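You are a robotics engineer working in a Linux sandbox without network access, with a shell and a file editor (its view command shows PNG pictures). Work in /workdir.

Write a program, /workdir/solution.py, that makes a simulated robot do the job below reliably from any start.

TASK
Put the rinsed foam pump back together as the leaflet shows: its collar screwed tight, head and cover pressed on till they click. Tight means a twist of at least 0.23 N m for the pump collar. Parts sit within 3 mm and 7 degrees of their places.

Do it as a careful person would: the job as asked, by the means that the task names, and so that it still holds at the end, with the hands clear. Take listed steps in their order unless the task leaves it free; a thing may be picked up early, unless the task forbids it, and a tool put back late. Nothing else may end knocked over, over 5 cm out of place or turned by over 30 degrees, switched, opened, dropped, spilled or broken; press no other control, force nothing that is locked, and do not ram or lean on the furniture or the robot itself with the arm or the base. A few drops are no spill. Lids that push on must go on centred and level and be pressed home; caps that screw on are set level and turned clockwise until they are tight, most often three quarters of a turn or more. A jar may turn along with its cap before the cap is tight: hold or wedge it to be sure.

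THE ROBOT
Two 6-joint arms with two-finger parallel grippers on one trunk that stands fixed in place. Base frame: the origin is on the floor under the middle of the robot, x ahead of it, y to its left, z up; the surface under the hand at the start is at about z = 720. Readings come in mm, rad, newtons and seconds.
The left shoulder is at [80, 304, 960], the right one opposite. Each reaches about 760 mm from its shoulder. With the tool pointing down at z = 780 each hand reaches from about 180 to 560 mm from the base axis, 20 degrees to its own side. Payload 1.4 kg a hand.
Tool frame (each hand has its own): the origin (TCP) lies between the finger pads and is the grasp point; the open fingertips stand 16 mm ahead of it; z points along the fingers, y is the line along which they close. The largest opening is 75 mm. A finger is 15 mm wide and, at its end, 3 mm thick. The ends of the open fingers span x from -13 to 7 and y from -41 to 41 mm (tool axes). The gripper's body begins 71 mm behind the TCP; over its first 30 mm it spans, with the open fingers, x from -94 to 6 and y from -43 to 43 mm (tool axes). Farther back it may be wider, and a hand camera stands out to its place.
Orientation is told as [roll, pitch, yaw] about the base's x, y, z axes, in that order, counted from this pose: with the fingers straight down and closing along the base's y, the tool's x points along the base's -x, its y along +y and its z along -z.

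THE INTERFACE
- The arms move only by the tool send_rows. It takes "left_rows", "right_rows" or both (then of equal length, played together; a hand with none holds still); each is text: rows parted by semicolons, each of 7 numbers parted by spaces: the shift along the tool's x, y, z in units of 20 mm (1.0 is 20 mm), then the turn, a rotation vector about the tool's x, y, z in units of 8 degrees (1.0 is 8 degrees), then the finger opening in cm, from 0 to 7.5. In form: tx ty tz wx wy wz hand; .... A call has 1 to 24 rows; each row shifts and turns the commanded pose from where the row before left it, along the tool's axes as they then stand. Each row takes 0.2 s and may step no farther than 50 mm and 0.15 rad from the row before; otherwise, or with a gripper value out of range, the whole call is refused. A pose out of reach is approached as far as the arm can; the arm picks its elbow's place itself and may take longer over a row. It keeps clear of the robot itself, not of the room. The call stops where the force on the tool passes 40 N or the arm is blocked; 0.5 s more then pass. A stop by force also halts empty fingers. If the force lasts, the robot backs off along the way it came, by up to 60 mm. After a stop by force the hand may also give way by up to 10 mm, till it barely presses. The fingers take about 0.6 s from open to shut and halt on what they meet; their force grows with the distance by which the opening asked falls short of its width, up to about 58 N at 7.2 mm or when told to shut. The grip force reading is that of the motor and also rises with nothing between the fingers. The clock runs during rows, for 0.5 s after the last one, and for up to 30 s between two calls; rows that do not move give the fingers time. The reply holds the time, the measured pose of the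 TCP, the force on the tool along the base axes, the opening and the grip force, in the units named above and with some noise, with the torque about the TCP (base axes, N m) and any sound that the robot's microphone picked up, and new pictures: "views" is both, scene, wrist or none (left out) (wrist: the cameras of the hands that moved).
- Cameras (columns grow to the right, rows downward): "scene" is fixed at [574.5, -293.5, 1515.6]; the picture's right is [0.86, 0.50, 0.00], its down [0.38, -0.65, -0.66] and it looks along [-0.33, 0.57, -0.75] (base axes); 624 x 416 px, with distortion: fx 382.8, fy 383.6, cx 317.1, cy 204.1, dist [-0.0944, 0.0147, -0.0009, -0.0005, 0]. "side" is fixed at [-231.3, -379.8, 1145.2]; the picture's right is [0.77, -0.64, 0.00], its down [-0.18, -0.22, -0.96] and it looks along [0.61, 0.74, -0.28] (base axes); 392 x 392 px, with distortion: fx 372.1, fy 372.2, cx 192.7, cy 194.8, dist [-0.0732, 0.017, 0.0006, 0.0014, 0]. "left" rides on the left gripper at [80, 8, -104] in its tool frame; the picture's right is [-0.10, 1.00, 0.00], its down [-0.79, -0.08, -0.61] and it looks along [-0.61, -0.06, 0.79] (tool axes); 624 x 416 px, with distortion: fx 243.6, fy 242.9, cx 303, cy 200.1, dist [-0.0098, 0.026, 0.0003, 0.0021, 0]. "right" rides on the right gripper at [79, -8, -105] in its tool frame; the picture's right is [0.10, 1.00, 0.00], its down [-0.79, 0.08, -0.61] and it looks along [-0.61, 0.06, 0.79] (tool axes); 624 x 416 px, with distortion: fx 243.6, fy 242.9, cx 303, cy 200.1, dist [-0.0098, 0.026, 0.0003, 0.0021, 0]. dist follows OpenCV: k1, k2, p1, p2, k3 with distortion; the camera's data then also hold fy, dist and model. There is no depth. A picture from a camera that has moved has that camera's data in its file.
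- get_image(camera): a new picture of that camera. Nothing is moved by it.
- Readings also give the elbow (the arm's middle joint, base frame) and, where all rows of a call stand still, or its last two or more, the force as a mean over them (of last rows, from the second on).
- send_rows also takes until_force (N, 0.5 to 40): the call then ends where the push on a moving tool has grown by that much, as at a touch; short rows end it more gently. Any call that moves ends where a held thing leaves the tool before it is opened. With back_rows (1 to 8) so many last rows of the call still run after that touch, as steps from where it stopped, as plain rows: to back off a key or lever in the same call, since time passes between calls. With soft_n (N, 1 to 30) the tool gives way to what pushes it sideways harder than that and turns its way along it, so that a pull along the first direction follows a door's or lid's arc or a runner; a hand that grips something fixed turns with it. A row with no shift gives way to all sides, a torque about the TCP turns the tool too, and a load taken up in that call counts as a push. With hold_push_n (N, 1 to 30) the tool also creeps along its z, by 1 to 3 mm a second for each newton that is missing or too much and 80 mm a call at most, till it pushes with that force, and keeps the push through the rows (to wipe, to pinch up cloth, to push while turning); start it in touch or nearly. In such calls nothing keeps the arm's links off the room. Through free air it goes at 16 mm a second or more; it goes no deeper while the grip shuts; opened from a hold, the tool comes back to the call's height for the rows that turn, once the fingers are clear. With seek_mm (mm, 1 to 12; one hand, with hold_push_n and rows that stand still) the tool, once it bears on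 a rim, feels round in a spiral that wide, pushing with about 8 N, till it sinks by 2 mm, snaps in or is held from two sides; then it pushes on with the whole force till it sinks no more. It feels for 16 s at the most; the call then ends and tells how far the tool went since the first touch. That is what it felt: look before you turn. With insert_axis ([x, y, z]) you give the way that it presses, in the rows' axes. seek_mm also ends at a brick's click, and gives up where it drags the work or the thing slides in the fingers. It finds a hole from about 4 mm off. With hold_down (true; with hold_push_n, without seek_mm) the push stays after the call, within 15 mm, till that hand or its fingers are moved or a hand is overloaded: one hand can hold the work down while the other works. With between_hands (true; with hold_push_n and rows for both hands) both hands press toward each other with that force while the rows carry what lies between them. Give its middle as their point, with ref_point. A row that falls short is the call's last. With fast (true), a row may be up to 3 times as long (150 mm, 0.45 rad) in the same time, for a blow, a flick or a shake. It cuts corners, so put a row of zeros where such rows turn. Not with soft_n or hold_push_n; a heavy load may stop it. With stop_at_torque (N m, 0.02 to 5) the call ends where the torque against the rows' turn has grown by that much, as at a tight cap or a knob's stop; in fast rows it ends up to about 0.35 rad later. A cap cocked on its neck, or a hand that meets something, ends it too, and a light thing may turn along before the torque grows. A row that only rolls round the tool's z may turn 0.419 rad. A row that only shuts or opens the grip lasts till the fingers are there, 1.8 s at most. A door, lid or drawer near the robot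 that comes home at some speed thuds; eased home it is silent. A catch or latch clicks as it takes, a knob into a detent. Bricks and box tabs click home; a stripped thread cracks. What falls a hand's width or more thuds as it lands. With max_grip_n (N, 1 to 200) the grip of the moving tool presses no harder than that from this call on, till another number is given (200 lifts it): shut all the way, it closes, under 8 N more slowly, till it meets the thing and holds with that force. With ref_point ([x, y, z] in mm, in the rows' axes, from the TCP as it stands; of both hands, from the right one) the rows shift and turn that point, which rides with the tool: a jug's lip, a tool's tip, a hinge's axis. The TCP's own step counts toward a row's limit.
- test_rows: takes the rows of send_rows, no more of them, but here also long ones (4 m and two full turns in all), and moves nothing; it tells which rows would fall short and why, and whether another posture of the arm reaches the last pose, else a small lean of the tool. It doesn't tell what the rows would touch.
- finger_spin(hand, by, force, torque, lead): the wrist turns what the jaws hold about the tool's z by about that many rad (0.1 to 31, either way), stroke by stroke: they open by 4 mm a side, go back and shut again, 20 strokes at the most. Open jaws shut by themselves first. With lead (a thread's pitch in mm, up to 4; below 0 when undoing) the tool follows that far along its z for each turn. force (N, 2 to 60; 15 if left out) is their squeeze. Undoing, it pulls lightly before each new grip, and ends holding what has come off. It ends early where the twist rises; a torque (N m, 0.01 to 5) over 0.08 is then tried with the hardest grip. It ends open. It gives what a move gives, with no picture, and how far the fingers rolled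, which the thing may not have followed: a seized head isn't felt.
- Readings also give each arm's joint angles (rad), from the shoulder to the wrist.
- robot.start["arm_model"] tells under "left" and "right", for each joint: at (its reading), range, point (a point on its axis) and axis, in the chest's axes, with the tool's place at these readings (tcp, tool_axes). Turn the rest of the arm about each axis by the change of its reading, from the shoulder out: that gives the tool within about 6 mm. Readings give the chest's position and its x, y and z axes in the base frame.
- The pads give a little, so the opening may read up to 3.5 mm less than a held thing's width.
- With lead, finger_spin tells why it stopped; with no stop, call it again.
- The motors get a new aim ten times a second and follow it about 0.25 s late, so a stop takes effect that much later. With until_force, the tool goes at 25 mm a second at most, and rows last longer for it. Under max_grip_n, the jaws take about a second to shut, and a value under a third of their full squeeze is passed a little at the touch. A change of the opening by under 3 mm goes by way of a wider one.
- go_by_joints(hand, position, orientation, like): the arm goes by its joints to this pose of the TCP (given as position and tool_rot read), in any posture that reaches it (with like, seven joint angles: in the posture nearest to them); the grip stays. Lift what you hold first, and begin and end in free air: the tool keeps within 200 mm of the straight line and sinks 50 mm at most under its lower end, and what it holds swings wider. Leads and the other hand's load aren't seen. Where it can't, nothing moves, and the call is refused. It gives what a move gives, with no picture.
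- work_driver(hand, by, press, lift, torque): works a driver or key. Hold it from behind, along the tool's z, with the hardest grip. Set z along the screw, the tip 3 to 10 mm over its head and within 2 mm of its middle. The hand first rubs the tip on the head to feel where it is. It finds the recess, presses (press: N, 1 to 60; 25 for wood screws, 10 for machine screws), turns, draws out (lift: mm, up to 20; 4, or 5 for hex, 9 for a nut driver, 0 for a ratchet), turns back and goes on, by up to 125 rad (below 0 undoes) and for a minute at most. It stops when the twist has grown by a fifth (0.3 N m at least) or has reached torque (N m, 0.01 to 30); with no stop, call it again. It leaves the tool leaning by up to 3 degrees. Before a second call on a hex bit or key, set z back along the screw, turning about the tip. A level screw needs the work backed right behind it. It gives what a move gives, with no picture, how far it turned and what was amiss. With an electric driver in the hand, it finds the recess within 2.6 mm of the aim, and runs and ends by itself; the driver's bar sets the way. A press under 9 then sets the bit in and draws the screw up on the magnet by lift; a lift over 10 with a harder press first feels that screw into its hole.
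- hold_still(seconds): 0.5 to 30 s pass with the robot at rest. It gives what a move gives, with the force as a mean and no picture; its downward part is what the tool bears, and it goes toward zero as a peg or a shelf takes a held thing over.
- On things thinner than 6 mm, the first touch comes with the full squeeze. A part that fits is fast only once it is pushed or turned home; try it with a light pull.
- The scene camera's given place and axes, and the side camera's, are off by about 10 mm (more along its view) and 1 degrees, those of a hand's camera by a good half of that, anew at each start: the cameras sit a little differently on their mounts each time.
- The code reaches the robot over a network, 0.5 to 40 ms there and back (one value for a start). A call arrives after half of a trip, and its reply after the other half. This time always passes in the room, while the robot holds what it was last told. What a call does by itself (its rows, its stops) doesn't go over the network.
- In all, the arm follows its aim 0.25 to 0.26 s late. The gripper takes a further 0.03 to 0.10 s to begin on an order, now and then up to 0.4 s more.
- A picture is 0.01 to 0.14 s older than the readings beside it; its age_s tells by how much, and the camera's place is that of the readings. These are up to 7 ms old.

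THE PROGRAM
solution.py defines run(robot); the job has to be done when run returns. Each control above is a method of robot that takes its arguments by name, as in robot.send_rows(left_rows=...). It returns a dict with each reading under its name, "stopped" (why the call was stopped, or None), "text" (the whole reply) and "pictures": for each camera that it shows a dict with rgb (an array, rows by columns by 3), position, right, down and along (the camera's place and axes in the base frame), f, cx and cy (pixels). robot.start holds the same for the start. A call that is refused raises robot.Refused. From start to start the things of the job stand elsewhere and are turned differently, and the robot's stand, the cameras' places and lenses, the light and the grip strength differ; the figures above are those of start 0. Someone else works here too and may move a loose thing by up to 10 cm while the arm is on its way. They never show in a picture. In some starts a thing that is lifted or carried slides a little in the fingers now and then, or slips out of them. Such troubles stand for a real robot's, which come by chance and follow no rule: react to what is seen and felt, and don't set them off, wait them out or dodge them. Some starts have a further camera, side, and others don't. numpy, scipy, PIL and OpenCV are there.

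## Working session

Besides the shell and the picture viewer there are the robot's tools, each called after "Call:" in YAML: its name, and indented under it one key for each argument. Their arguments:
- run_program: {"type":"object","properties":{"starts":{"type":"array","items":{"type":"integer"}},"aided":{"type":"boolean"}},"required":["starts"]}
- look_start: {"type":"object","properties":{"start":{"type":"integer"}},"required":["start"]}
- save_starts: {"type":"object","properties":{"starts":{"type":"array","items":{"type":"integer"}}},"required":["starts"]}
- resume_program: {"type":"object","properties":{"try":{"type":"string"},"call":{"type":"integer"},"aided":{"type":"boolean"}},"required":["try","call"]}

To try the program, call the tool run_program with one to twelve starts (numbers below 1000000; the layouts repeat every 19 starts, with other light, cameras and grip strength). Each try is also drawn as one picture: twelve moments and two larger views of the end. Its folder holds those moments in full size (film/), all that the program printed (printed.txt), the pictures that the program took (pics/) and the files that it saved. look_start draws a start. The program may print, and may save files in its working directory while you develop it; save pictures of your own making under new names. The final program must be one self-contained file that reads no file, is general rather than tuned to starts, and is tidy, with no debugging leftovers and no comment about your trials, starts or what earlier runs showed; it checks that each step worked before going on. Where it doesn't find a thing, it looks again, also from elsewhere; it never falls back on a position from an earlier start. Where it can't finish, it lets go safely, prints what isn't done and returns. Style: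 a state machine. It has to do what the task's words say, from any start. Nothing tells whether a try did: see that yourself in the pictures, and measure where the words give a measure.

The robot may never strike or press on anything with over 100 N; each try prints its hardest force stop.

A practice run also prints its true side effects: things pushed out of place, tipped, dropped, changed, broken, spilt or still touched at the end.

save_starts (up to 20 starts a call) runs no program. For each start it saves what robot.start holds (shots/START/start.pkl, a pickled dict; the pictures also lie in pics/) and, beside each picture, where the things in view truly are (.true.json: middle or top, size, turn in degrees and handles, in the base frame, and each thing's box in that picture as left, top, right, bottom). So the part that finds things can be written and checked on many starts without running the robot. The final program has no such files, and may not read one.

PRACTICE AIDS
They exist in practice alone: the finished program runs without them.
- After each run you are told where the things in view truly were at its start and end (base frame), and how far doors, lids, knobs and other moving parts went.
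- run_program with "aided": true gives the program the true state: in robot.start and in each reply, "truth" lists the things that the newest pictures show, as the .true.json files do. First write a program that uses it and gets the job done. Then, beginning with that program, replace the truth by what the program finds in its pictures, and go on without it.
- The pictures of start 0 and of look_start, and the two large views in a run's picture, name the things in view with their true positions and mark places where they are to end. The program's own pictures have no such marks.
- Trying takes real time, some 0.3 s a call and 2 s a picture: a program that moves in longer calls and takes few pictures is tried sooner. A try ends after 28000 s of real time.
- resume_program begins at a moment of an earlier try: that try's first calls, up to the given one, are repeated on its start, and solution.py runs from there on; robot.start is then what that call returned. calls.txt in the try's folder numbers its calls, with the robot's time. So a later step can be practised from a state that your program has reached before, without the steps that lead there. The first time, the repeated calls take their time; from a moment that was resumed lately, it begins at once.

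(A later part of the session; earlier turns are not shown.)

```bash
cd /workdir; sed -n 1,430p dev/src/7_job.py
```

```text
# ---------------------------------------------------------------- the job

# Survey poses: x, y, z, heading, lean and roll.
SURVEY = {
    "right": [(280, 20, 940, 0.2, 0, 0), (330, 30, 950, 0.9, 0.15, 0.3), (380, 130, 990, 1.1, 0.8, 0),
              (350, -50, 940, 1.9, 0, 0), (420, -50, 940, 0.4, 0.2, 0), (300, -120, 950, 0.7, 0.3, -0.3),
              (260, -100, 940, 0.1, -0.2, 0)],
    "left": [(290, 340, 950, 0, 0, 0), (400, 330, 930, 0.3, 0.1, 0), (420, 200, 930, -0.3, 0.15, 0),
             (330, 200, 930, 0.9, 0, 0), (240, 300, 930, -0.1, -0.25, 0.3), (350, 200, 930, -1.7, 0, 0),
             (400, 130, 980, -0.5, 0.6, 0), (340, 40, 950, -0.9, 0.2, -0.3), (260, 120, 930, -0.2, -0.2, 0)]}

# Slopes and lengths of sight lines for a closer look: those preferred, then those that will do.
FROM_NEAR = ((0.7, 1.0), (190, 240)), ((0.55, 1.0, 1.35), (250, 310))
FROM_AFAR = ((0.95, 1.2), (300, 350)), ((0.85, 1.1), (200, 250)), ((0.55, 0.75), (260, 320))
FROM_ABOVE = ((1.45,), (160, 190)), ((1.35, 1.45), (250, 310))


@dataclass
class Gate:
    """A height of a part's foot at which it can catch on a rim.

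    It would with what lies tip mm over its foot, unless that is centred to within so many mm. The
    part is measured against the rim while its foot is still lead mm higher.
    """
    level: float
    within: float = 0.45
    tip: float = 0.0
    lead: float = 5.0


@dataclass
class Joint:
    """How a part goes onto the pump. Heights are those of its foot over the table.

    Past its last gate, the part is guided: it may be let go up to slack mm over its seat.
    """
    receiver: Kind
    hover: float
    gates: tuple
    slack: float = 7.0
    snaps: bool = False


JOINTS = {BARREL: Joint(BOTTLE, 140, (Gate(36, 0.8, tip=82),)),
          SPRING: Joint(BARREL, 146, (Gate(126, 2.0),)),
          PIN: Joint(BARREL, 146, (Gate(98, 0.8, lead=33),)),
          PISTON: Joint(BARREL, 146, (Gate(126),)),
          COLLAR: Joint(PISTON, 172, (Gate(127.2, tip=20.5, lead=24),), slack=7.5),
          MESH: Joint(PISTON, 166, (Gate(147.7),)),
          HEAD: Joint(MESH, 176, (Gate(158),), slack=13, snaps=True),
          COVER: Joint(COLLAR, 184, (Gate(166.4, 1.5), Gate(130)), slack=13, snaps=True)}
ON_THREAD, THREAD = 112.0, 9.5
TIGHT, PRESS = 0.45, 13.0
MOST_SETBACKS = 40


class Job:
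    """The state machine: each state is a method that returns the next one."""

    def __init__(self, robot):
        self.link = Link(robot)
        self.room = Room(np.array(robot.start["chest position"], float))
        self.arms = [Arm(self.link, self.room, name) for name in ("left", "right")]
        self.arms[0].other, self.arms[1].other = self.arms[::-1]
        self.views = [View(robot.start["pictures"][arm.name], arm) for arm in self.arms]
        self.pump, self.on_bottle, self.last_seen = [], [BOTTLE], {}
        self.surveyed = self.unchecked = self.run_down = self.twisted = self.tight = False
        self.hand, self.goal, self.nozzle, self.hold, self.sights = self.arms[0], None, None, None, []
        self.setbacks, self.jams, self.presses, self.height_error = 0, 0, 0, 0.0

    def run(self):
        state = self.survey
        while state:
            try:
                state = state()
            except Setback as setback:
                print(f"setback: {setback}")
                self.setbacks += 1
                state = self.recover if self.setbacks < MOST_SETBACKS else self.give_up

    @property
    def kind(self):
        """The part whose turn it is."""
        return next((kind for kind in SEAT if kind not in self.pump), None)

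    @property
    def carrier(self):
        return next((arm for arm in self.arms if arm.load), None)

    @property
    def spot(self):
        """Where the pump stands, or last stood."""
        return (self.room.parts[BOTTLE].middle if BOTTLE in self.room.parts else self.last_seen[BOTTLE])[:2]

    def level(self, kind):
        """How high a part's foot should be over the table for now."""
        return ON_THREAD if kind is COLLAR and not self.run_down else SEAT[kind]

    def put_pump(self, xy):
        for kind in self.pump:
            self.room.parts[kind] = standing(kind, xy, self.level(kind))

    def over_pump(self, body):
        return bool(self.pump) and norm(body.middle[:2] - self.spot) < 30 and body.middle[2] > TABLE + 60

    def choose(self):
        """Decides on the next step of the leaflet."""
        self.room.clutter = 0.0
        if self.carrier and len(self.carrier.load) > 1:
            return self.free_bottle
        if self.pump and BOTTLE not in self.room.parts:
            return self.find_pump
        if self.carrier:
            fits = self.jams < 2 and self.carrier.load[0].kind is self.kind
            return self.put_down if self.goal else self.insert if fits else self.set_aside
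        if self.unchecked:
            return self.check
        if COLLAR in self.pump and not self.tight:
            return self.check_collar if self.run_down else self.screw
        kind = self.kind
        if kind is None:
            return self.finish
        body = self.room.parts.get(kind) or self.hunt(kind)
        if kind is BOTTLE and body.upright and self.stands_well(body):
            return self.start_pump
        if (not body.upright or self.hemmed_in(body)) and not self.over_pump(body):
            seen, _ = self.study(body)
            if seen is None:
                self.lose(kind, "is not where it seemed to be")
            self.room.parts[kind] = seen
        return self.fetch

    # ------------------------------------------------------------ finding things

    def survey(self):
        """Looks over the table, calibrates the arms by what they saw, and maps the room."""
        views = self.views[:2]
        for arm in self.arms:
            arm.grip(0)
        for arm in self.arms[::-1]:
            arm.other.park()
            for *place, heading, lean, roll in SURVEY[arm.name]:
                arm.travel(np.array(place) + 8 * self.setbacks * UP, facing(heading + 0.1 * self.setbacks, lean, roll))
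                views += self.link.look(arm)
        bearings = agreeing([bearing(view, body) for view in views for body in coloured_parts(view)], 45)
        if len({kind for _, kind, _, _ in bearings} | {PIN}) < 3 or all(b[1] is not PIN for b in bearings):
            raise Setback("too few parts were seen")
        room = self.room
        room.parts = {kind: as_laid_out(kind, xy) for kind, xy in adjust(self.arms, bearings).items()}
        for view in views:
            view.place(np.zeros(3))
        room.blocks.update(holder=find_holder(views, room.parts[PIN]), leaflet=find_leaflet(views), wall=find_wall(views),
                           housings=find_housings(views, min(body.middle[1] for body in room.parts.values())))
        for kind in (BOTTLE, BARREL, COLLAR, PISTON, MESH, HEAD, COVER, SPRING):
            if kind not in room.parts and (body := search(views, room, kind, WORK_AREA)):
                room.parts[kind] = body
        self.views, self.surveyed = views, True
        return self.choose

    def look_at(self, target, kinds, earlier=(), ranges=None):
        """A picture of a place where some parts may be, from another side than the earlier ones."""
        options = []
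        for rises, distances in ranges or (FROM_AFAR if kinds in ((BOTTLE,), (COVER,)) else FROM_NEAR):
            for arm in (arm for arm in self.arms if not arm.load):
                merits, tcps, rots, sights = viewpoints(arm, target, rises, distances, kinds)
                for view in earlier:
                    if view.shows(target) and norm(target - view.eye) < distances[-1] + 90:
                        merits = merits - 3 * np.maximum(sights @ unit(target - view.eye) - 0.5, 0)
                if len(merits):
                    best = merits.argmax()
                    options.append((merits[best] - 0.3 * (arm is not self.hand), arm, tcps[best], rots[best]))
            if options:
                break
        else:
            return []
        _, arm, tcp, rot = max(options, key=lambda option: option[0])
        self.make_way(arm)
        arm.grip(75)
        arm.travel(tcp, rot)
        view, = self.link.look(arm)
        align(view, self.room.blocks["holder"], target)
        return [view]

    def make_way(self, arm):
        self.hand = arm
        arm.other.park()

    def find(self, views, kind, region, expected=None):
        built = self.pump or self.on_bottle
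        top = COLLAR if COLLAR in built else BARREL
        return (kind is BOTTLE and top in built and search_neck(views, top, self.level(top), region)
                or search(views, self.room, kind, region, expected))

    def study(self, body, follow=True):
        """Looks at a part closely from two sides and finds it anew in those pictures, or where it has gone meanwhile."""
        views, level = [], TABLE + 100 if body.kind is BOTTLE and body.upright else max(body.middle[2], TABLE + 12)
        for _ in range(2):
            views += self.look_at(np.r_[body.middle[:2], level], (body.kind,), views)
        seen = self.find(views, body.kind, around(body.middle, 40 + body.kind.height / 2), body.middle)
        trace("study", views, body, seen)
        moved = follow and not seen and self.find(views[-1:], body.kind, around(body.middle, 130))
        return self.study(moved, False) if moved else (seen, views)

    def hunt(self, kind):
        """Looks for a part where it is likeliest and has been looked for least, till it is found."""
        (x0, y0), (x1, y1) = WORK_AREA
        places = grid(np.arange(x0 + 10, x1, 20), np.arange(y0 + 10, y1, 20), [TABLE + 14])
        places = places[[self.room.is_free(place, kind) for place in places]]
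        near = self.last_seen.get(kind)
        hope = np.ones(len(places)) if near is None else 0.03 + np.exp(-(norm(places[:, :2] - near[:2]) / 110) ** 2)
        views, counted = [], self.views if near is None else []
        self.room.clutter = max([kind.height if kind.stands else 2 * kind.radius]
                                + [SEAT[part] + part.height for part in self.pump if kind is BOTTLE])
        for _ in range(16):
            for view in counted:
                seen = view.shows(places) & (norm(places - view.eye) < 380) & self.room.in_sight(view.eye, places)
                hope[seen] *= 0.3
            target = places[((cdist(places, places) < 50) @ hope * hope).argmax()]
            counted = self.look_at(target, (kind,), views)
            views += counted
            hope[norm(places - target) < 30] *= 0.5
            region = around(target, 170)
            body = (self.find(counted, kind, region) or self.find(views, kind, region)) if counted else None
            trace("hunt", views, kind, target, body)
            if body:
                seen, counted = self.study(body)
                if seen:
                    self.room.parts[kind], self.room.clutter = seen, 0.0
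                    return seen
                views = list(counted)
                self.room.missed.append((kind, body.middle))
        self.setbacks += MOST_SETBACKS // 4
        self.unchecked, self.room.missed = kind is not BOTTLE, []
        raise Setback(f"the {kind.name} is nowhere to be seen")

    def lose(self, kind, why, doubt=True):
        """Forgets where a part is. One that was to be taken off the pump again is looked for there first."""
        self.unchecked |= self.over_pump(self.room.parts[kind])
        self.last_seen[kind], self.nozzle = self.room.parts.pop(kind).middle, None
        self.room.missed += [(kind, self.last_seen[kind])] * doubt
        raise Setback(f"the {kind.name} {why}")

    def find_pump(self):
        """Looks for the pump. If it has fallen over, only what the collar holds is still on it."""
        for kind in self.pump:
            self.room.parts.pop(kind, None)
        bottle = self.hunt(BOTTLE)
        if bottle.upright:
            self.put_pump(bottle.middle)
            self.tight &= MESH in self.pump or self.stands_well(bottle)
            self.twisted &= self.tight
            return self.choose
        self.on_bottle, self.pump, self.unchecked = self.pump if self.run_down else [BOTTLE], [], False
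        return self.set_aside if self.carrier else self.choose

    def outside(self):
        """The parts of the pump that can be seen from outside."""
        hidden = [SPRING, PIN] + [BARREL] * (COLLAR in self.pump) + [PISTON, MESH] * (HEAD in self.pump)
        return [self.room.parts[kind] for kind in self.pump if kind not in hidden]

    def sight_pump(self, view):
        """Finds the pump anew in a picture of the hand that is over it."""
        pump = self.outside()
        (moved,), (merit,) = likeliest([sightings(view, pump, pump, 18)], [(1,)], [(8, 8, 2)])
        trace("seen", view, pump[-1].moved(moved), pump[-1], merit)
        if merit < 0.6:
            self.lose(BOTTLE, "is not where it was")
        self.put_pump(self.spot + moved[:2])

    def compare(self, arm, extra, spread, reach):
        """The pump's outside and one more body, measured by both cameras, at the places that this arm reckons with.

        The pump may be reach mm off, and the other body by about spread (in x, y, z and rad). Unless
        the arm holds that body, it is taken to sit on the pump.
        """
        views = own, side = self.link.look(arm, arm.other)
        side.place(arm.other.offset)
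        side.mask()
        pump, tied = [body for body in self.outside() if body.kind is not extra.kind], not arm.load
        sighted = [sightings(view, group, pump + [extra], reach + 5) for view in views for group in (pump, [extra])]
        (moved, slid, off), merits = likeliest(
            sighted, [(1, 0, 0), (tied, 1, 0), (1, 0, -1), (tied, 1, -1)],
            [(reach / 2, reach / 2, 3), np.maximum(spread[:3], 1.5), [reach / 2] * 3])
        trace("merits", merits, moved, slid, off)
        if merits[0] + merits[2] < 0.5:
            self.lose(BOTTLE, "is not where it was")
        lift = moved[2] * UP
        for view, shift in ((own, -lift), (side, side.shift + off - lift)):
            view.place(shift)
            view.mask()
        bodies = [replace(body, middle=body.middle + moved - lift) for body in pump]
        bodies += [replace(extra, middle=extra.middle + tied * moved + slid - lift)]
        bodies = fit(views, bodies, [(1, 1, 0.5, 0.003)] * len(pump) + [spread], views, (3.5, 3, 2, 1.5, 1.5))
        bodies = {body.kind: body.moved(-own.shift) for body in bodies}
        trace("compare", own, side, bodies)
        arm.other.offset = side.shift - own.shift
        self.put_pump(np.mean([bodies[body.kind].middle[:2] for body in pump], 0))
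        self.height_error, self.sights = own.shift[2], views
        return bodies

    def inspect(self, kind):
        """A part of the pump as it is seen to sit, and how far that is over its seat."""
        mouth = np.r_[self.spot, TABLE + SEAT[kind] + kind.height / 2]
        if not self.hand.faces(mouth):
            self.look_at(mouth, SEAT)
        arm = self.hand
        if not arm.other.faces(mouth) or arm.other.gap < 70:
            tcp, rot = arm.pose()
            _, watch = plan_watch(arm, mouth, np.zeros(1), tcp[None, None], rot[None])
            arm.other.grip(75)
            arm.other.travel(*watch)
        seen = self.compare(arm, standing(kind, self.spot, self.level(kind)), (1, 1, 3, 0.03), 12)[kind]
        if seen.score < 0.65 and not kind.clear:
            shift = self.sights[0].shift
            pump = [body.moved(shift) for body in self.outside() if body.kind is not kind]
            leaning = search_askew(self.sights, standing(kind, self.spot, self.level(kind)).moved(shift), pump)
            leaning = self.compare(arm, leaning.moved(-shift), (2, 2, 3, 0.15), 6)[kind]
            seen = leaning if leaning.score > max(seen.score + 0.15, 0.5) else seen
        seen.middle = seen.middle + self.height_error * UP
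        trace("check", seen)
        return seen, seen.at(0)[2] - TABLE - SEAT[kind]

    def peer(self, kind):
        """The spring or the pin as it is seen to sit in the barrel from above, or None."""
        views = self.look_at(np.r_[self.spot, TABLE + 126], SEAT, ranges=FROM_ABOVE)
        if not views:
            raise Setback("there is no way to look into the barrel")
        self.sight_pump(views[0])
        body = standing(kind, self.spot, SEAT[kind])
        off = find_in_bore(views[0], refine(views, replace(self.room.parts[BARREL], floor=TABLE + 118)), kind)
        trace("peer", views[0], body, off)
        return None if off is None else replace(body, middle=body.middle + off)

    # ------------------------------------------------------------ fetching a part

    def hemmed_in(self, body):
        """Whether something taller stands right beside a part on the table."""
        return self.room.distance(body.at(body.kind.height + 25), (*SEAT, "table")) < 20

    def stands_well(self, bottle):
        xy = bottle.middle[:2]
        return (spot_merit(self.room, BOTTLE, xy[None])[0] > min(next(free_spots(self.room, BOTTLE, 1))[0] - 0.8, 0.5)
                and len(stroke_range(self.arms[0], xy)) > 35)

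    def start_pump(self):
        self.pump = list(self.on_bottle)
        self.put_pump(self.spot)
        return self.choose

    def fetch(self):
        """Picks the next part in a grip that leads to its seat or, failing that, to a better place."""
        kind = self.kind
        body, merit, grip, seat, rise = self.room.parts[kind], -np.inf, None, None, 60
        if kind is not BOTTLE:
            seat, rise = standing(kind, self.spot, SEAT[kind]), JOINTS[kind].hover - SEAT[kind]
            merit, grip, _ = best_grip(self.arms, body, [kind.pinch], [(0, seat)], rise, self.nozzle)
        self.goal = None
        pinches = kind.pinches[kind is BOTTLE and self.run_down:]
        for goals in waysides(self.arms[0], body, seat, rise) if merit < 1.5 else ():
            _, other, self.goal = best_grip(self.arms, body, pinches, goals, 60, self.nozzle)
            if grip := other or grip:
                break
        if grip is None:
            self.lose(kind, "cannot be gripped where it seems to be", doubt=False)
        trace("grip", grip, self.goal)
        self.pick(grip)
        return self.choose

    def sight_part(self, grip, level, reach):
        """The part that a hand is about to take, found anew, or placed by the cage that hides it."""
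        view, = self.link.look(grip.arm)
        kind = grip.body.kind
        body = replace(grip.body, middle=np.r_[self.room.parts[kind].middle[:2], level])
        align(view, self.room.blocks["holder"], body.middle)
        if self.room.in_sight(view.eye, body.at(grip.pinch), SEAT):
            body = locate(view, body, reach)
            trace("pick", view, body, self.room.parts[kind])
            if body.score < (0.38 if kind.pale else 0.25):
                self.lose(kind, "is not where it was")
            self.room.parts[kind] = body
        if kind is HEAD and body.upright and self.nozzle is None:
            self.nozzle = find_nozzle(view, body)
            trace("nozzle", self.nozzle)
            if abs(self.nozzle @ grip.rot[:, 1]) > 0.5:
                raise Setback("the head's nozzle would be between the fingers")
        return body.moved(-view.shift)

    def pick(self, grip):
        arm, kind, planned = grip.arm, grip.body.kind, grip.body.middle
        self.make_way(arm)
        arm.grip(grip.opening)
        first, *stops = grip.approach()
        arm.travel(grip.tcp + grip.rot @ first, grip.rot)
        for stop in (*stops, np.zeros(3)):
            seen = self.sight_part(grip, planned[2], 16 if stop.any() else 7)
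            if norm(seen.middle - planned) > 14:
                raise Setback(f"the {kind.name} has moved")
            grip = grip.on(seen)
            tcp = grip.tcp + grip.rot @ stop
            if not arm.line(tcp, grip.rot, step=8, until_force=12):
                arm.barred.append(arm.solve(grip.tcp, grip.rot))
                raise Setback(f"a finger met something at the {kind.name}")
            arm.settle(tcp, grip.rot, 0.7)
        out = np.zeros(3) if self.over_pump(seen) else way_out(self.room, self.room.parts[kind])
        arm.close_on(grip.width, kind.squeeze)
        trace("gap", arm.gap, grip.width)
        if not (max(grip.width - 4.5, 1) < arm.gap < grip.width + (10 if kind is HEAD else 5)):
            arm.grip(grip.opening)
            self.lose(kind, "is not between the fingers")
        del self.room.parts[kind]
        arm.take([grip.gripped])
        arm.load, self.nozzle, self.jams = [centred(arm.load[0], grip.pinch)], None, 0
        if out.any():
            arm.line(arm.pose()[0] + out, grip.rot, step=6)
        self.lift(arm, 50)

    def lift(self, arm, least=0):
        """Raises what a hand holds off the table or out of the pump."""
        (tcp, rot), body = arm.pose(), arm.held()[0]
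        wanted = JOINTS[body.kind].hover if body.kind in JOINTS and self.over_pump(body) else 45
        rise = max(least, TABLE + wanted - body.balls()[:, 2].min())
        if rise > 3:
            arm.line(tcp + rise * UP, rot, step=12)

    @staticmethod
    def lower(arm, tcp, rot, push, beyond):
        """Goes straight down to tcp and up to beyond mm farther, till it pushes with push newtons.

        The push is judged both by the force reading and by how far the soft arm falls short. Gives
        how far over tcp it ended.
```

```bash
cd /workdir; sed -n 430,860p dev/src/7_job.py
```

```text
        how far over tcp it ended.
        """
        rest, short = arm.read("ft_force")[2], 0.0
        while (over := (arm.pose()[0] - tcp)[2]) > 0.7 - beyond and arm.read("ft_force")[2] - rest + 1.2 * short < 2 * push:
            goal = max(over - np.clip(over - 7, 3, 9), -beyond)
            arm.line(tcp + goal * UP, rot, step=5)
            short = max(short + (arm.pose()[0] - tcp)[2] - goal - 0.3, 0)
            trace("steer", np.r_[0, 0, tcp[2] - arm.pose()[0][2]] + [short, 0, 0], 0, arm.read("ft_force")[2] - rest)
        if short > 2:
            arm.nudge(short * UP)
        return over

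    @staticmethod
    def release(arm, back=45):
        """Opens the fingers and draws them clear."""
        arm.load = []
        arm.grip(arm.gap + (7 if arm.gap < 14 else 14))
        tcp, rot = arm.pose()
        ways = np.array([unit(UP - rot[:, 2]), UP])
        away = ways[np.minimum(arm.clearance(arm.solve(tcp + back * ways, np.array([rot, rot])), without=SEAT), 8).argmax()]
        arm.line(tcp + 14 * away, rot, step=5)
        arm.line(tcp + back * away, rot)

    def set_aside(self):
        """Chooses a place on the table for the held part or pump."""
        arm = self.carrier
        load = arm.load[-1]
        goals = []
        for count, places in enumerate(resting_places(self.room, load.kind), 1):
            goals += [(merit + placings(arm, load, arm.gap, goal, 60)[0].max(), goal)
                      for merit, goal in places if goal.upright or len(arm.load) == 1]
            merit, self.goal = max(goals, key=lambda option: option[0], default=(-np.inf, None))
            if count >= 4 and merit > -np.inf:
                return self.put_down
        raise Setback(f"there is no place for the {load.kind.name}")

    def put_down(self):
        """Sets the held part or pump on the table."""
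        arm, goal = self.carrier, self.goal
        merits, tcps, rots = placings(arm, arm.load[-1], arm.gap, goal, 60)
        merits -= 0.2 * np.abs(arm.solve(tcps, rots) - arm.joints()).max(1)
        if merits.max() == -np.inf:
            self.setbacks += 1
            return self.set_aside if self.setbacks < MOST_SETBACKS else self.give_up
        tcp, rot = tcps[merits.argmax()], rots[merits.argmax()]
        self.make_way(arm)
        arm.travel(tcp + 50 * UP, rot)
        arm.line(tcp + 16 * UP, rot, step=10)
        self.lower(arm, tcp, rot, 3, 14)
        if len(arm.load) > 1:
            self.put_pump(arm.held()[0].middle)
            self.release(arm)
            return self.choose
        self.room.parts[goal.kind] = replace(goal, middle=np.r_[arm.held()[0].middle[:2], goal.middle[2]])
        self.release(arm)
        view, = self.link.look(arm)
        if goal.kind is BOTTLE and goal.upright and len(self.on_bottle) > 1:
            self.start_pump()
            self.sight_pump(view)
            return self.choose
        seen = locate(view, self.room.parts[goal.kind], 12)
        trace("seen", view, seen, goal)
        if seen.score < (0.38 if goal.kind.pale else 0.25):
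            self.lose(goal.kind, "did not stay as it was put")
        self.room.parts[goal.kind] = seen
        return self.start_pump if goal.kind is BOTTLE and goal.upright else self.choose

    # ------------------------------------------------------------ putting it together

    def aim(self, arm, reach):
        """Measures the held part against the pump. Gives the point of the table under the receiving
        mouth, and the tool axes that hold the part upright."""
        kind = arm.load[0].kind
        bodies = self.compare(arm, arm.held()[0], (2.5, 2.5, 2.5, 0.04), reach)
        held, receiver = bodies[kind], bodies[JOINTS[kind].receiver]
        trace("aim", held, receiver, bodies)
        if held.score < 0.25:
            raise Setback(f"the {kind.name} is not seen in the fingers")
        arm.take([held])
        if receiver.score < 0.2 and receiver.kind is self.pump[-1] and len(self.pump) > 1 and reach > 6:
            self.pump.pop()
            self.unchecked = True
            raise Setback(f"the {receiver.kind.name} is no longer seated")
        top = receiver.kind.height
        return receiver.at(top) - (SEAT[receiver.kind] + top) * UP, swing_onto(held.axis, UP) @ arm.pose()[1]

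    @staticmethod
    def carry(arm, origin, rot, level):
        """Brings the held part's foot to level over origin."""
        tcp = origin + level * UP - rot @ arm.load[0].at(0)
        if not arm.line(tcp, rot, step=8, until_force=12):
            raise Setback(f"the {arm.load[0].kind.name} met something")
        arm.settle(tcp, rot, 1.5)

    @staticmethod
    def steer(arm, origin, gate, floor):
        """Edges the held part down to floor, passing the gate only when centred. False where it catches."""
        tries = stalls = 0
        while stalls < 4:
            miss = origin + (gate.level + gate.tip) * UP - arm.held()[0].at(gate.tip)
            if miss[2] > gate.level - floor:
                return True
            sink = 1.8
            if miss[2] < -0.2 and norm(miss[:2]) > gate.within and tries < 8:
                sink, tries = np.clip(-miss[2] - 1.2, -0.5, sink), tries + (miss[2] > -2.5)
            before = arm.pose()[0][2]
            arm.nudge(np.r_[0.8 * miss[:2], -sink])
            stalls = stalls + 1 if sink > 1.5 and before - arm.pose()[0][2] < 0.7 else max(stalls - 1, 0)
            trace("steer", miss, sink, arm.read("ft_force")[2])
            if arm.read("ft_force")[2] > 9:
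                break
        return False

    def seat(self, arm, origin, rot, foot, slack):
        """Takes the held part from its last gate down to foot. False where it jams over slack mm above that."""
        kind = arm.load[0].kind
        if foot > self.level(kind) + 3:
            self.carry(arm, origin, rot, foot + 4)
            self.steer(arm, origin, Gate(foot + 1), foot + 1)
            return True
        tcp = origin + self.level(kind) * UP - rot @ arm.load[0].at(0)
        self.link.snaps = self.presses = 0
        return self.lower(arm, tcp, rot, *((PRESS, 16) if JOINTS[kind].snaps else (5, 2))) < slack

    def insert(self):
        """Centres the held part on the pump and lowers it in."""
        arm = self.hand = self.carrier
        kind, joint, seat = self.kind, JOINTS[self.kind], self.level(self.kind)
        mouth = np.r_[self.spot, TABLE + SEAT[joint.receiver] + joint.receiver.height]
        (last, rot), watch = plan_insertion(arm, standing(kind, self.spot, seat), joint.hover - seat, mouth)
        foot = (last + rot @ arm.load[0].at(0))[2] - TABLE
        if not self.over_pump(arm.held()[0]):
            arm.other.park()
        arm.travel(last + (joint.hover - foot) * UP, rot)
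        arm.other.grip(75)
        arm.other.travel(*watch)
        origin, rot = self.aim(arm, 13)
        if angle_between(arm.held()[0].axis, UP) > 0.08 or kind is BARREL:
            self.carry(arm, origin, rot, joint.hover - 8)
            origin, rot = self.aim(arm, 6)
        for gate in joint.gates:
            for attempt in range(6):
                self.carry(arm, origin, rot, gate.level + gate.lead)
                origin, rot = self.aim(arm, 4)
                if gate.lead > 8:
                    self.carry(arm, origin, rot, max(gate.level, foot) + 6)
                probe = min(1.6 * gate.within, 1.4) * about(2, 2.4 * attempt)[:, 0] * (attempt > 1)
                if (self.steer(arm, origin + probe, gate, max(gate.level - 2.5, foot))
                        and (gate is not joint.gates[-1] or self.seat(arm, origin, rot, foot, joint.slack + 1.5 * attempt))):
                    break
                trace("caught")
            else:
                raise Setback(f"the {kind.name} does not go in")
        self.room.parts[kind], self.unchecked = standing(kind, self.spot, seat), True
        arm.error[11] += 0.7 * self.height_error
        self.release(arm)
        return self.check

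    def check(self):
        """Sees whether the part just let go sits as it should."""
        kind, joint = self.kind, JOINTS[self.kind]
        self.room.parts[kind] = standing(kind, self.spot, self.level(kind))
        if kind in (SPRING, PIN):
            seen, high = self.peer(kind), 0.0
            askew = seen and norm(seen.middle[:2] - self.spot) > 4.5
        else:
            seen, high = self.inspect(kind)
            seen = seen if seen.score > (0.53 if kind.clear else 0.35) else None
            askew = seen and angle_between(seen.axis, UP) > 0.09
        if seen and joint.snaps and (high > 2 or not self.link.snaps) and self.presses < 3:
            return self.press
        self.unchecked = False
        if not seen:
            self.room.parts[kind] = standing(kind, self.spot)
            self.lose(kind, "is not on the pump")
        if askew or high > 2 + self.level(kind) - SEAT[kind]:
            sunk = kind.radius_at(0, 5) < joint.receiver.width_at(joint.receiver.height) / 2
            self.room.parts[kind] = replace(seen, floor=TABLE + sunk * (SEAT[joint.receiver] + joint.receiver.height))
            raise Setback(f"the {kind.name} is not seated")
        self.pump.append(kind)
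        self.put_pump(self.spot)
        self.link.snaps = self.presses = 0
        for arm in self.arms:
            arm.barred = []
        return self.choose

    def press(self):
        """Pushes the head or the cover home with the shut fingertips."""
        arm, kind = self.arms[0], self.kind
        self.presses += 1
        self.make_way(arm)
        rot = facing(np.median(stroke_range(arm, self.spot)))
        top = TABLE + SEAT[kind] + kind.height + FINGERTIP
        arm.grip(75)
        arm.travel(np.r_[self.spot, top + 25], rot)
        self.sight_pump(*self.link.look(arm))
        arm.grip(0, 20)
        arm.line(np.r_[self.spot, top + 16], rot, step=5)
        self.lower(arm, np.r_[self.spot, top], rot, PRESS + 2 * self.presses, 18)
        arm.line(np.r_[self.spot, top + 25], rot, step=10)
        arm.grip(75)
        return self.check

    # ------------------------------------------------------------ the collar

    def grip_collar(self, arm, yaw, squeeze, lean=0.0):
        tcp, rot = collar_poses(self.spot, yaw, 0, lean)
        arm.grip(72)
        arm.travel(tcp - 40 * rot[:, 2], rot)
        self.sight_pump(*self.link.look(arm))
        tcp, rot = collar_poses(self.spot, yaw, 0, lean)
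        if not arm.line(tcp, rot, step=8, until_force=12):
            raise Setback("a finger met the pump")
        arm.settle(tcp, rot)
        self.pinch_round(arm, COLLAR, squeeze)

    @staticmethod
    def pinch_round(arm, kind, squeeze):
        arm.grip(0, squeeze)
        trace("gap", arm.gap, 2 * kind.radius)
        if not -7.5 < arm.gap - 2 * kind.radius < 4:
            raise Setback(f"the {kind.name} is not between the fingers")

    def spin(self, angle, push):
        """Turns the collar, clockwise for an angle over 0, stroke by stroke with the pump pressed on the table."""
        arm = self.arms[0]
        self.make_way(arm)
        left = abs(angle)
        while left > 0:
            yaws = stroke_range(arm, self.spot)[::int(np.sign(angle))][:6 + int(left / 0.07)]
            if len(yaws) < 6:
                raise Setback("there is no room to turn the collar")
            self.grip_collar(arm, yaws[0], COLLAR.squeeze)
            for part in np.array_split(yaws[2::2], max(1, len(yaws) // 14)):
                tcp = arm.pose()[0]
                tcps = np.linspace(tcp, np.r_[self.spot, tcp[2]], len(part) + 1)[1:]
                arm.play(*forward(arm.base, arm.solve(tcps, facing(part)))[:2], hold_push_n=push)
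                trace("spun", arm.pose()[0] - np.r_[self.spot, TABLE], arm.read("ft_force"), arm.read("ft_torque")[2])
            self.put_pump(arm.pose()[0])
            self.release(arm, 40)
            left -= abs(yaws[0] - yaws[-1])

    def screw(self):
        """Runs the collar down its thread while the bottle stands on the table."""
        self.spin(THREAD + 1.5, 8)
        self.run_down = True
        self.put_pump(self.spot)
        return self.check_collar

    def check_collar(self):
        """Sees whether the collar has come all the way down, before and after it is twisted tight."""
        if self.inspect(COLLAR)[1] > 1.3:
            return self.unscrew
        self.tight = self.twisted
        return self.choose if self.tight else self.lift_pump

    def unscrew(self):
        """Turns a collar that has gone on askew off its thread, to be set on afresh."""
        self.spin(-THREAD, 2)
        self.run_down = self.twisted = False
        self.put_pump(self.spot)
        self.pump.remove(COLLAR)
        raise Setback("the collar went on askew")

    def lift_pump(self):
        """Lifts the pump by its collar, to where the other hand has room to hold the bottle."""
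        arm = self.arms[0]
        self.make_way(arm)
        _, self.hold = _, hold = plan_hold(arm, self.spot)
        if hold is None:
            raise Setback("there is no room to hold the bottle")
        self.grip_collar(arm, hold.first_yaw, 58, hold.lean)
        self.last_seen[BOTTLE] = self.room.parts[BOTTLE].middle
        arm.take([self.room.parts.pop(kind) for kind in self.pump[::-1]])
        tcp, rot = arm.pose()
        arm.line(tcp + hold.lift * UP, rot, step=12)
        arm.travel(*collar_poses(hold.xy, hold.yaw, hold.lift, hold.lean))
        return self.hold_bottle

    def hold_bottle(self):
        arm, hold = self.carrier, self.hold
        holder, pump = arm.other, [body for body in arm.held() if body.kind in (COLLAR, BOTTLE)]
        holder.grip(75)
        holder.travel(pump[-1].at(HOLD_HEIGHT) - HOLD_APPROACH * hold.rot[:, 2], hold.rot)
        view, = self.link.look(holder)
        (moved,), (merit,) = likeliest([sightings(view, pump, pump, 18)], [(1,)], [(6, 6, 6)])
        trace("hold", view, pump[-1].moved(moved), pump[-1], merit)
        if merit < 0.3:
            raise Setback("the bottle is not seen under the hand")
        tcp = pump[-1].at(HOLD_HEIGHT) + moved - 4 * hold.rot[:, 2]
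        if not holder.line(tcp, hold.rot, step=8, until_force=12):
            raise Setback("a finger met the bottle")
        holder.settle(tcp, hold.rot)
        self.pinch_round(holder, BOTTLE, 50)
        return self.tighten

    def tighten(self):
        """Twists the collar against the held bottle till both hands feel that it is tight."""
        arm = self.carrier
        holder = arm.other
        (tcp, rot), (origin, axes) = arm.pose(), holder.pose()
        start = (tcp - origin) @ axes
        for _ in range(12):
            rest, turned = arm.read("ft_torque")[2] - holder.read("ft_torque")[2], 0.0
            while turned < HOLD_TURN and not self.twisted:
                arm.twist(-0.03)
                turned += 0.03
                twist = (arm.read("ft_torque")[2] - holder.read("ft_torque")[2] - rest) / 2
                trace("twist", twist, arm, holder)
                self.twisted = twist > TIGHT
            if self.twisted:
                arm.twist(0.1)
                return self.free_bottle
            arm.grip(62)
            for _ in range(4):
                arm.twist(turned / 4)
            origin, axes = holder.pose()
            arm.settle(origin + axes @ start, rot)
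            trace("regrip", origin + axes @ start - tcp, arm.pose()[0] - tcp)
            self.pinch_round(arm, COLLAR, 58)
        raise Setback("the collar does not get tight")

    def free_bottle(self):
        """Lets go of the bottle, so that the pump can be stood back on the table."""
        arm = self.hand = self.carrier
        holder = arm.other
        arm.grip(0, 58)
        holder.grip(75)
        tcp, rot = holder.pose()
        if norm((tcp - arm.held()[-1].middle)[:2]) < HOLD_APPROACH - 10:
            holder.line(tcp - HOLD_APPROACH * rot[:, 2], rot, step=10)
        holder.park()
        return self.set_aside

    # ------------------------------------------------------------ the end, and mishaps

    def recover(self):
        """Notes what has been dropped and draws the hands clear of whatever they were at."""
        arm = self.carrier
        if arm and len(arm.load) > 1 and arm.holds():
            return self.free_bottle
        fallen = arm.held()[-1] if arm and not arm.holds() else None
        if fallen:
            self.last_seen[fallen.kind], arm.load = fallen.middle, []
            self.unchecked = fallen.kind is self.kind and self.over_pump(fallen)
        for arm in self.arms:
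            tcp, rot = arm.pose()
            free = arm.clearance(np.array([arm.joints(), arm.solve(tcp - 45 * rot[:, 2], rot)]))
            if arm.load:
                self.jams += 1
                self.lift(arm)
            elif (arm is self.hand and tcp[2] < TABLE + 190 or free[0] < 15) and free[1] > min(free[0], 0):
                arm.grip(arm.gap + 14)
                arm.line(tcp - 45 * rot[:, 2], rot, step=8)
        return self.choose if self.surveyed else self.survey

    def park(self):
        for arm in self.arms:
            arm.park()

    def finish(self):
        self.park()
        print("The pump is assembled.")

    def stow(self):
        if self.carrier and self.carrier.holds():
            self.free_bottle()
            self.set_aside()
            self.put_down()

    def let_go(self):
        """Lowers what is still held straight down till it rests, and opens the fingers."""
        if arm := self.carrier:
            tcp, rot = arm.pose()
            if arm.holds():
                self.lower(arm, tcp + (TABLE - arm.held()[-1].balls()[:, 2].min()) * UP, rot, 3, 5)
            self.release(arm)

    def give_up(self):
        """Sets down what is held, parks the hands, and says what is left."""
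        self.room.clutter = 0.0
        for step in (self.stow, self.stow, self.stow, self.let_go, self.park):
            try:
                step()
            except Setback as setback:
                print(f"setback: {setback}")
        left = [f"the {kind.name} is not fitted" for kind in SEAT if kind not in self.pump]
        print("Not done:", "; ".join(left + ["the collar is not tight"] * (not self.tight)) or "the hands are not parked")


def centred(body, height):
    """A part in tool axes once the fingers have closed on it: it lies in their middle plane."""
    pinch = body.at(height) * [1, 0, 1]
    axis = unit(body.axis * [1, 0, 1])
    return Body(body.kind, pinch - axis * (height - body.kind.height / 2), axis)


def find_nozzle(view, head):
    ways = about(2, circle(36))[:, :, 0]
    dark = sum(sample(view.channel(HEAD.tint, 0.7), view.project(head.at(h) + 18 * ways)) for h in (24, 27))
    return ways[np.argmax(dark + np.roll(dark, 1) + np.roll(dark, -1))]


def find_in_bore(view, barrel, kind):
    """How far off the barrel's axis the spring or the pin is seen in its blue bore, or None."""
    places = grid(span(12, 0.5), span(12, 0.5), [0])
    points = barrel.at(SEAT[SPRING] + SPRING.height - SEAT[BARREL]) + places
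    keep = (norm(places) < 12) & view.shows(points) & ~view.covered(points, barrel)
    red, _, blue = (sample(plane, view.project(points[keep])) for plane in cv2.split(view.rgb))
    warmth = red / (blue + 0.02)
    found = warmth > (2.6 if kind is PIN else 1.55) * np.median(np.r_[warmth, 0.46])
    trace("bore", found.sum() / 4, keep.sum() / 4)
    if found.sum() < 40:
        return None
    off = places[keep][found].mean(0)
    spoke = norm(places[keep] - off)
    hollow = red[(spoke > 3) & (spoke < 5)].mean() > 1.1 * red[spoke < 2].mean()
    return off if kind is PIN or hollow or norm(off) > 4.5 else None


def trace(*what):
    pass


def run(robot):
    Job(robot).run()
```

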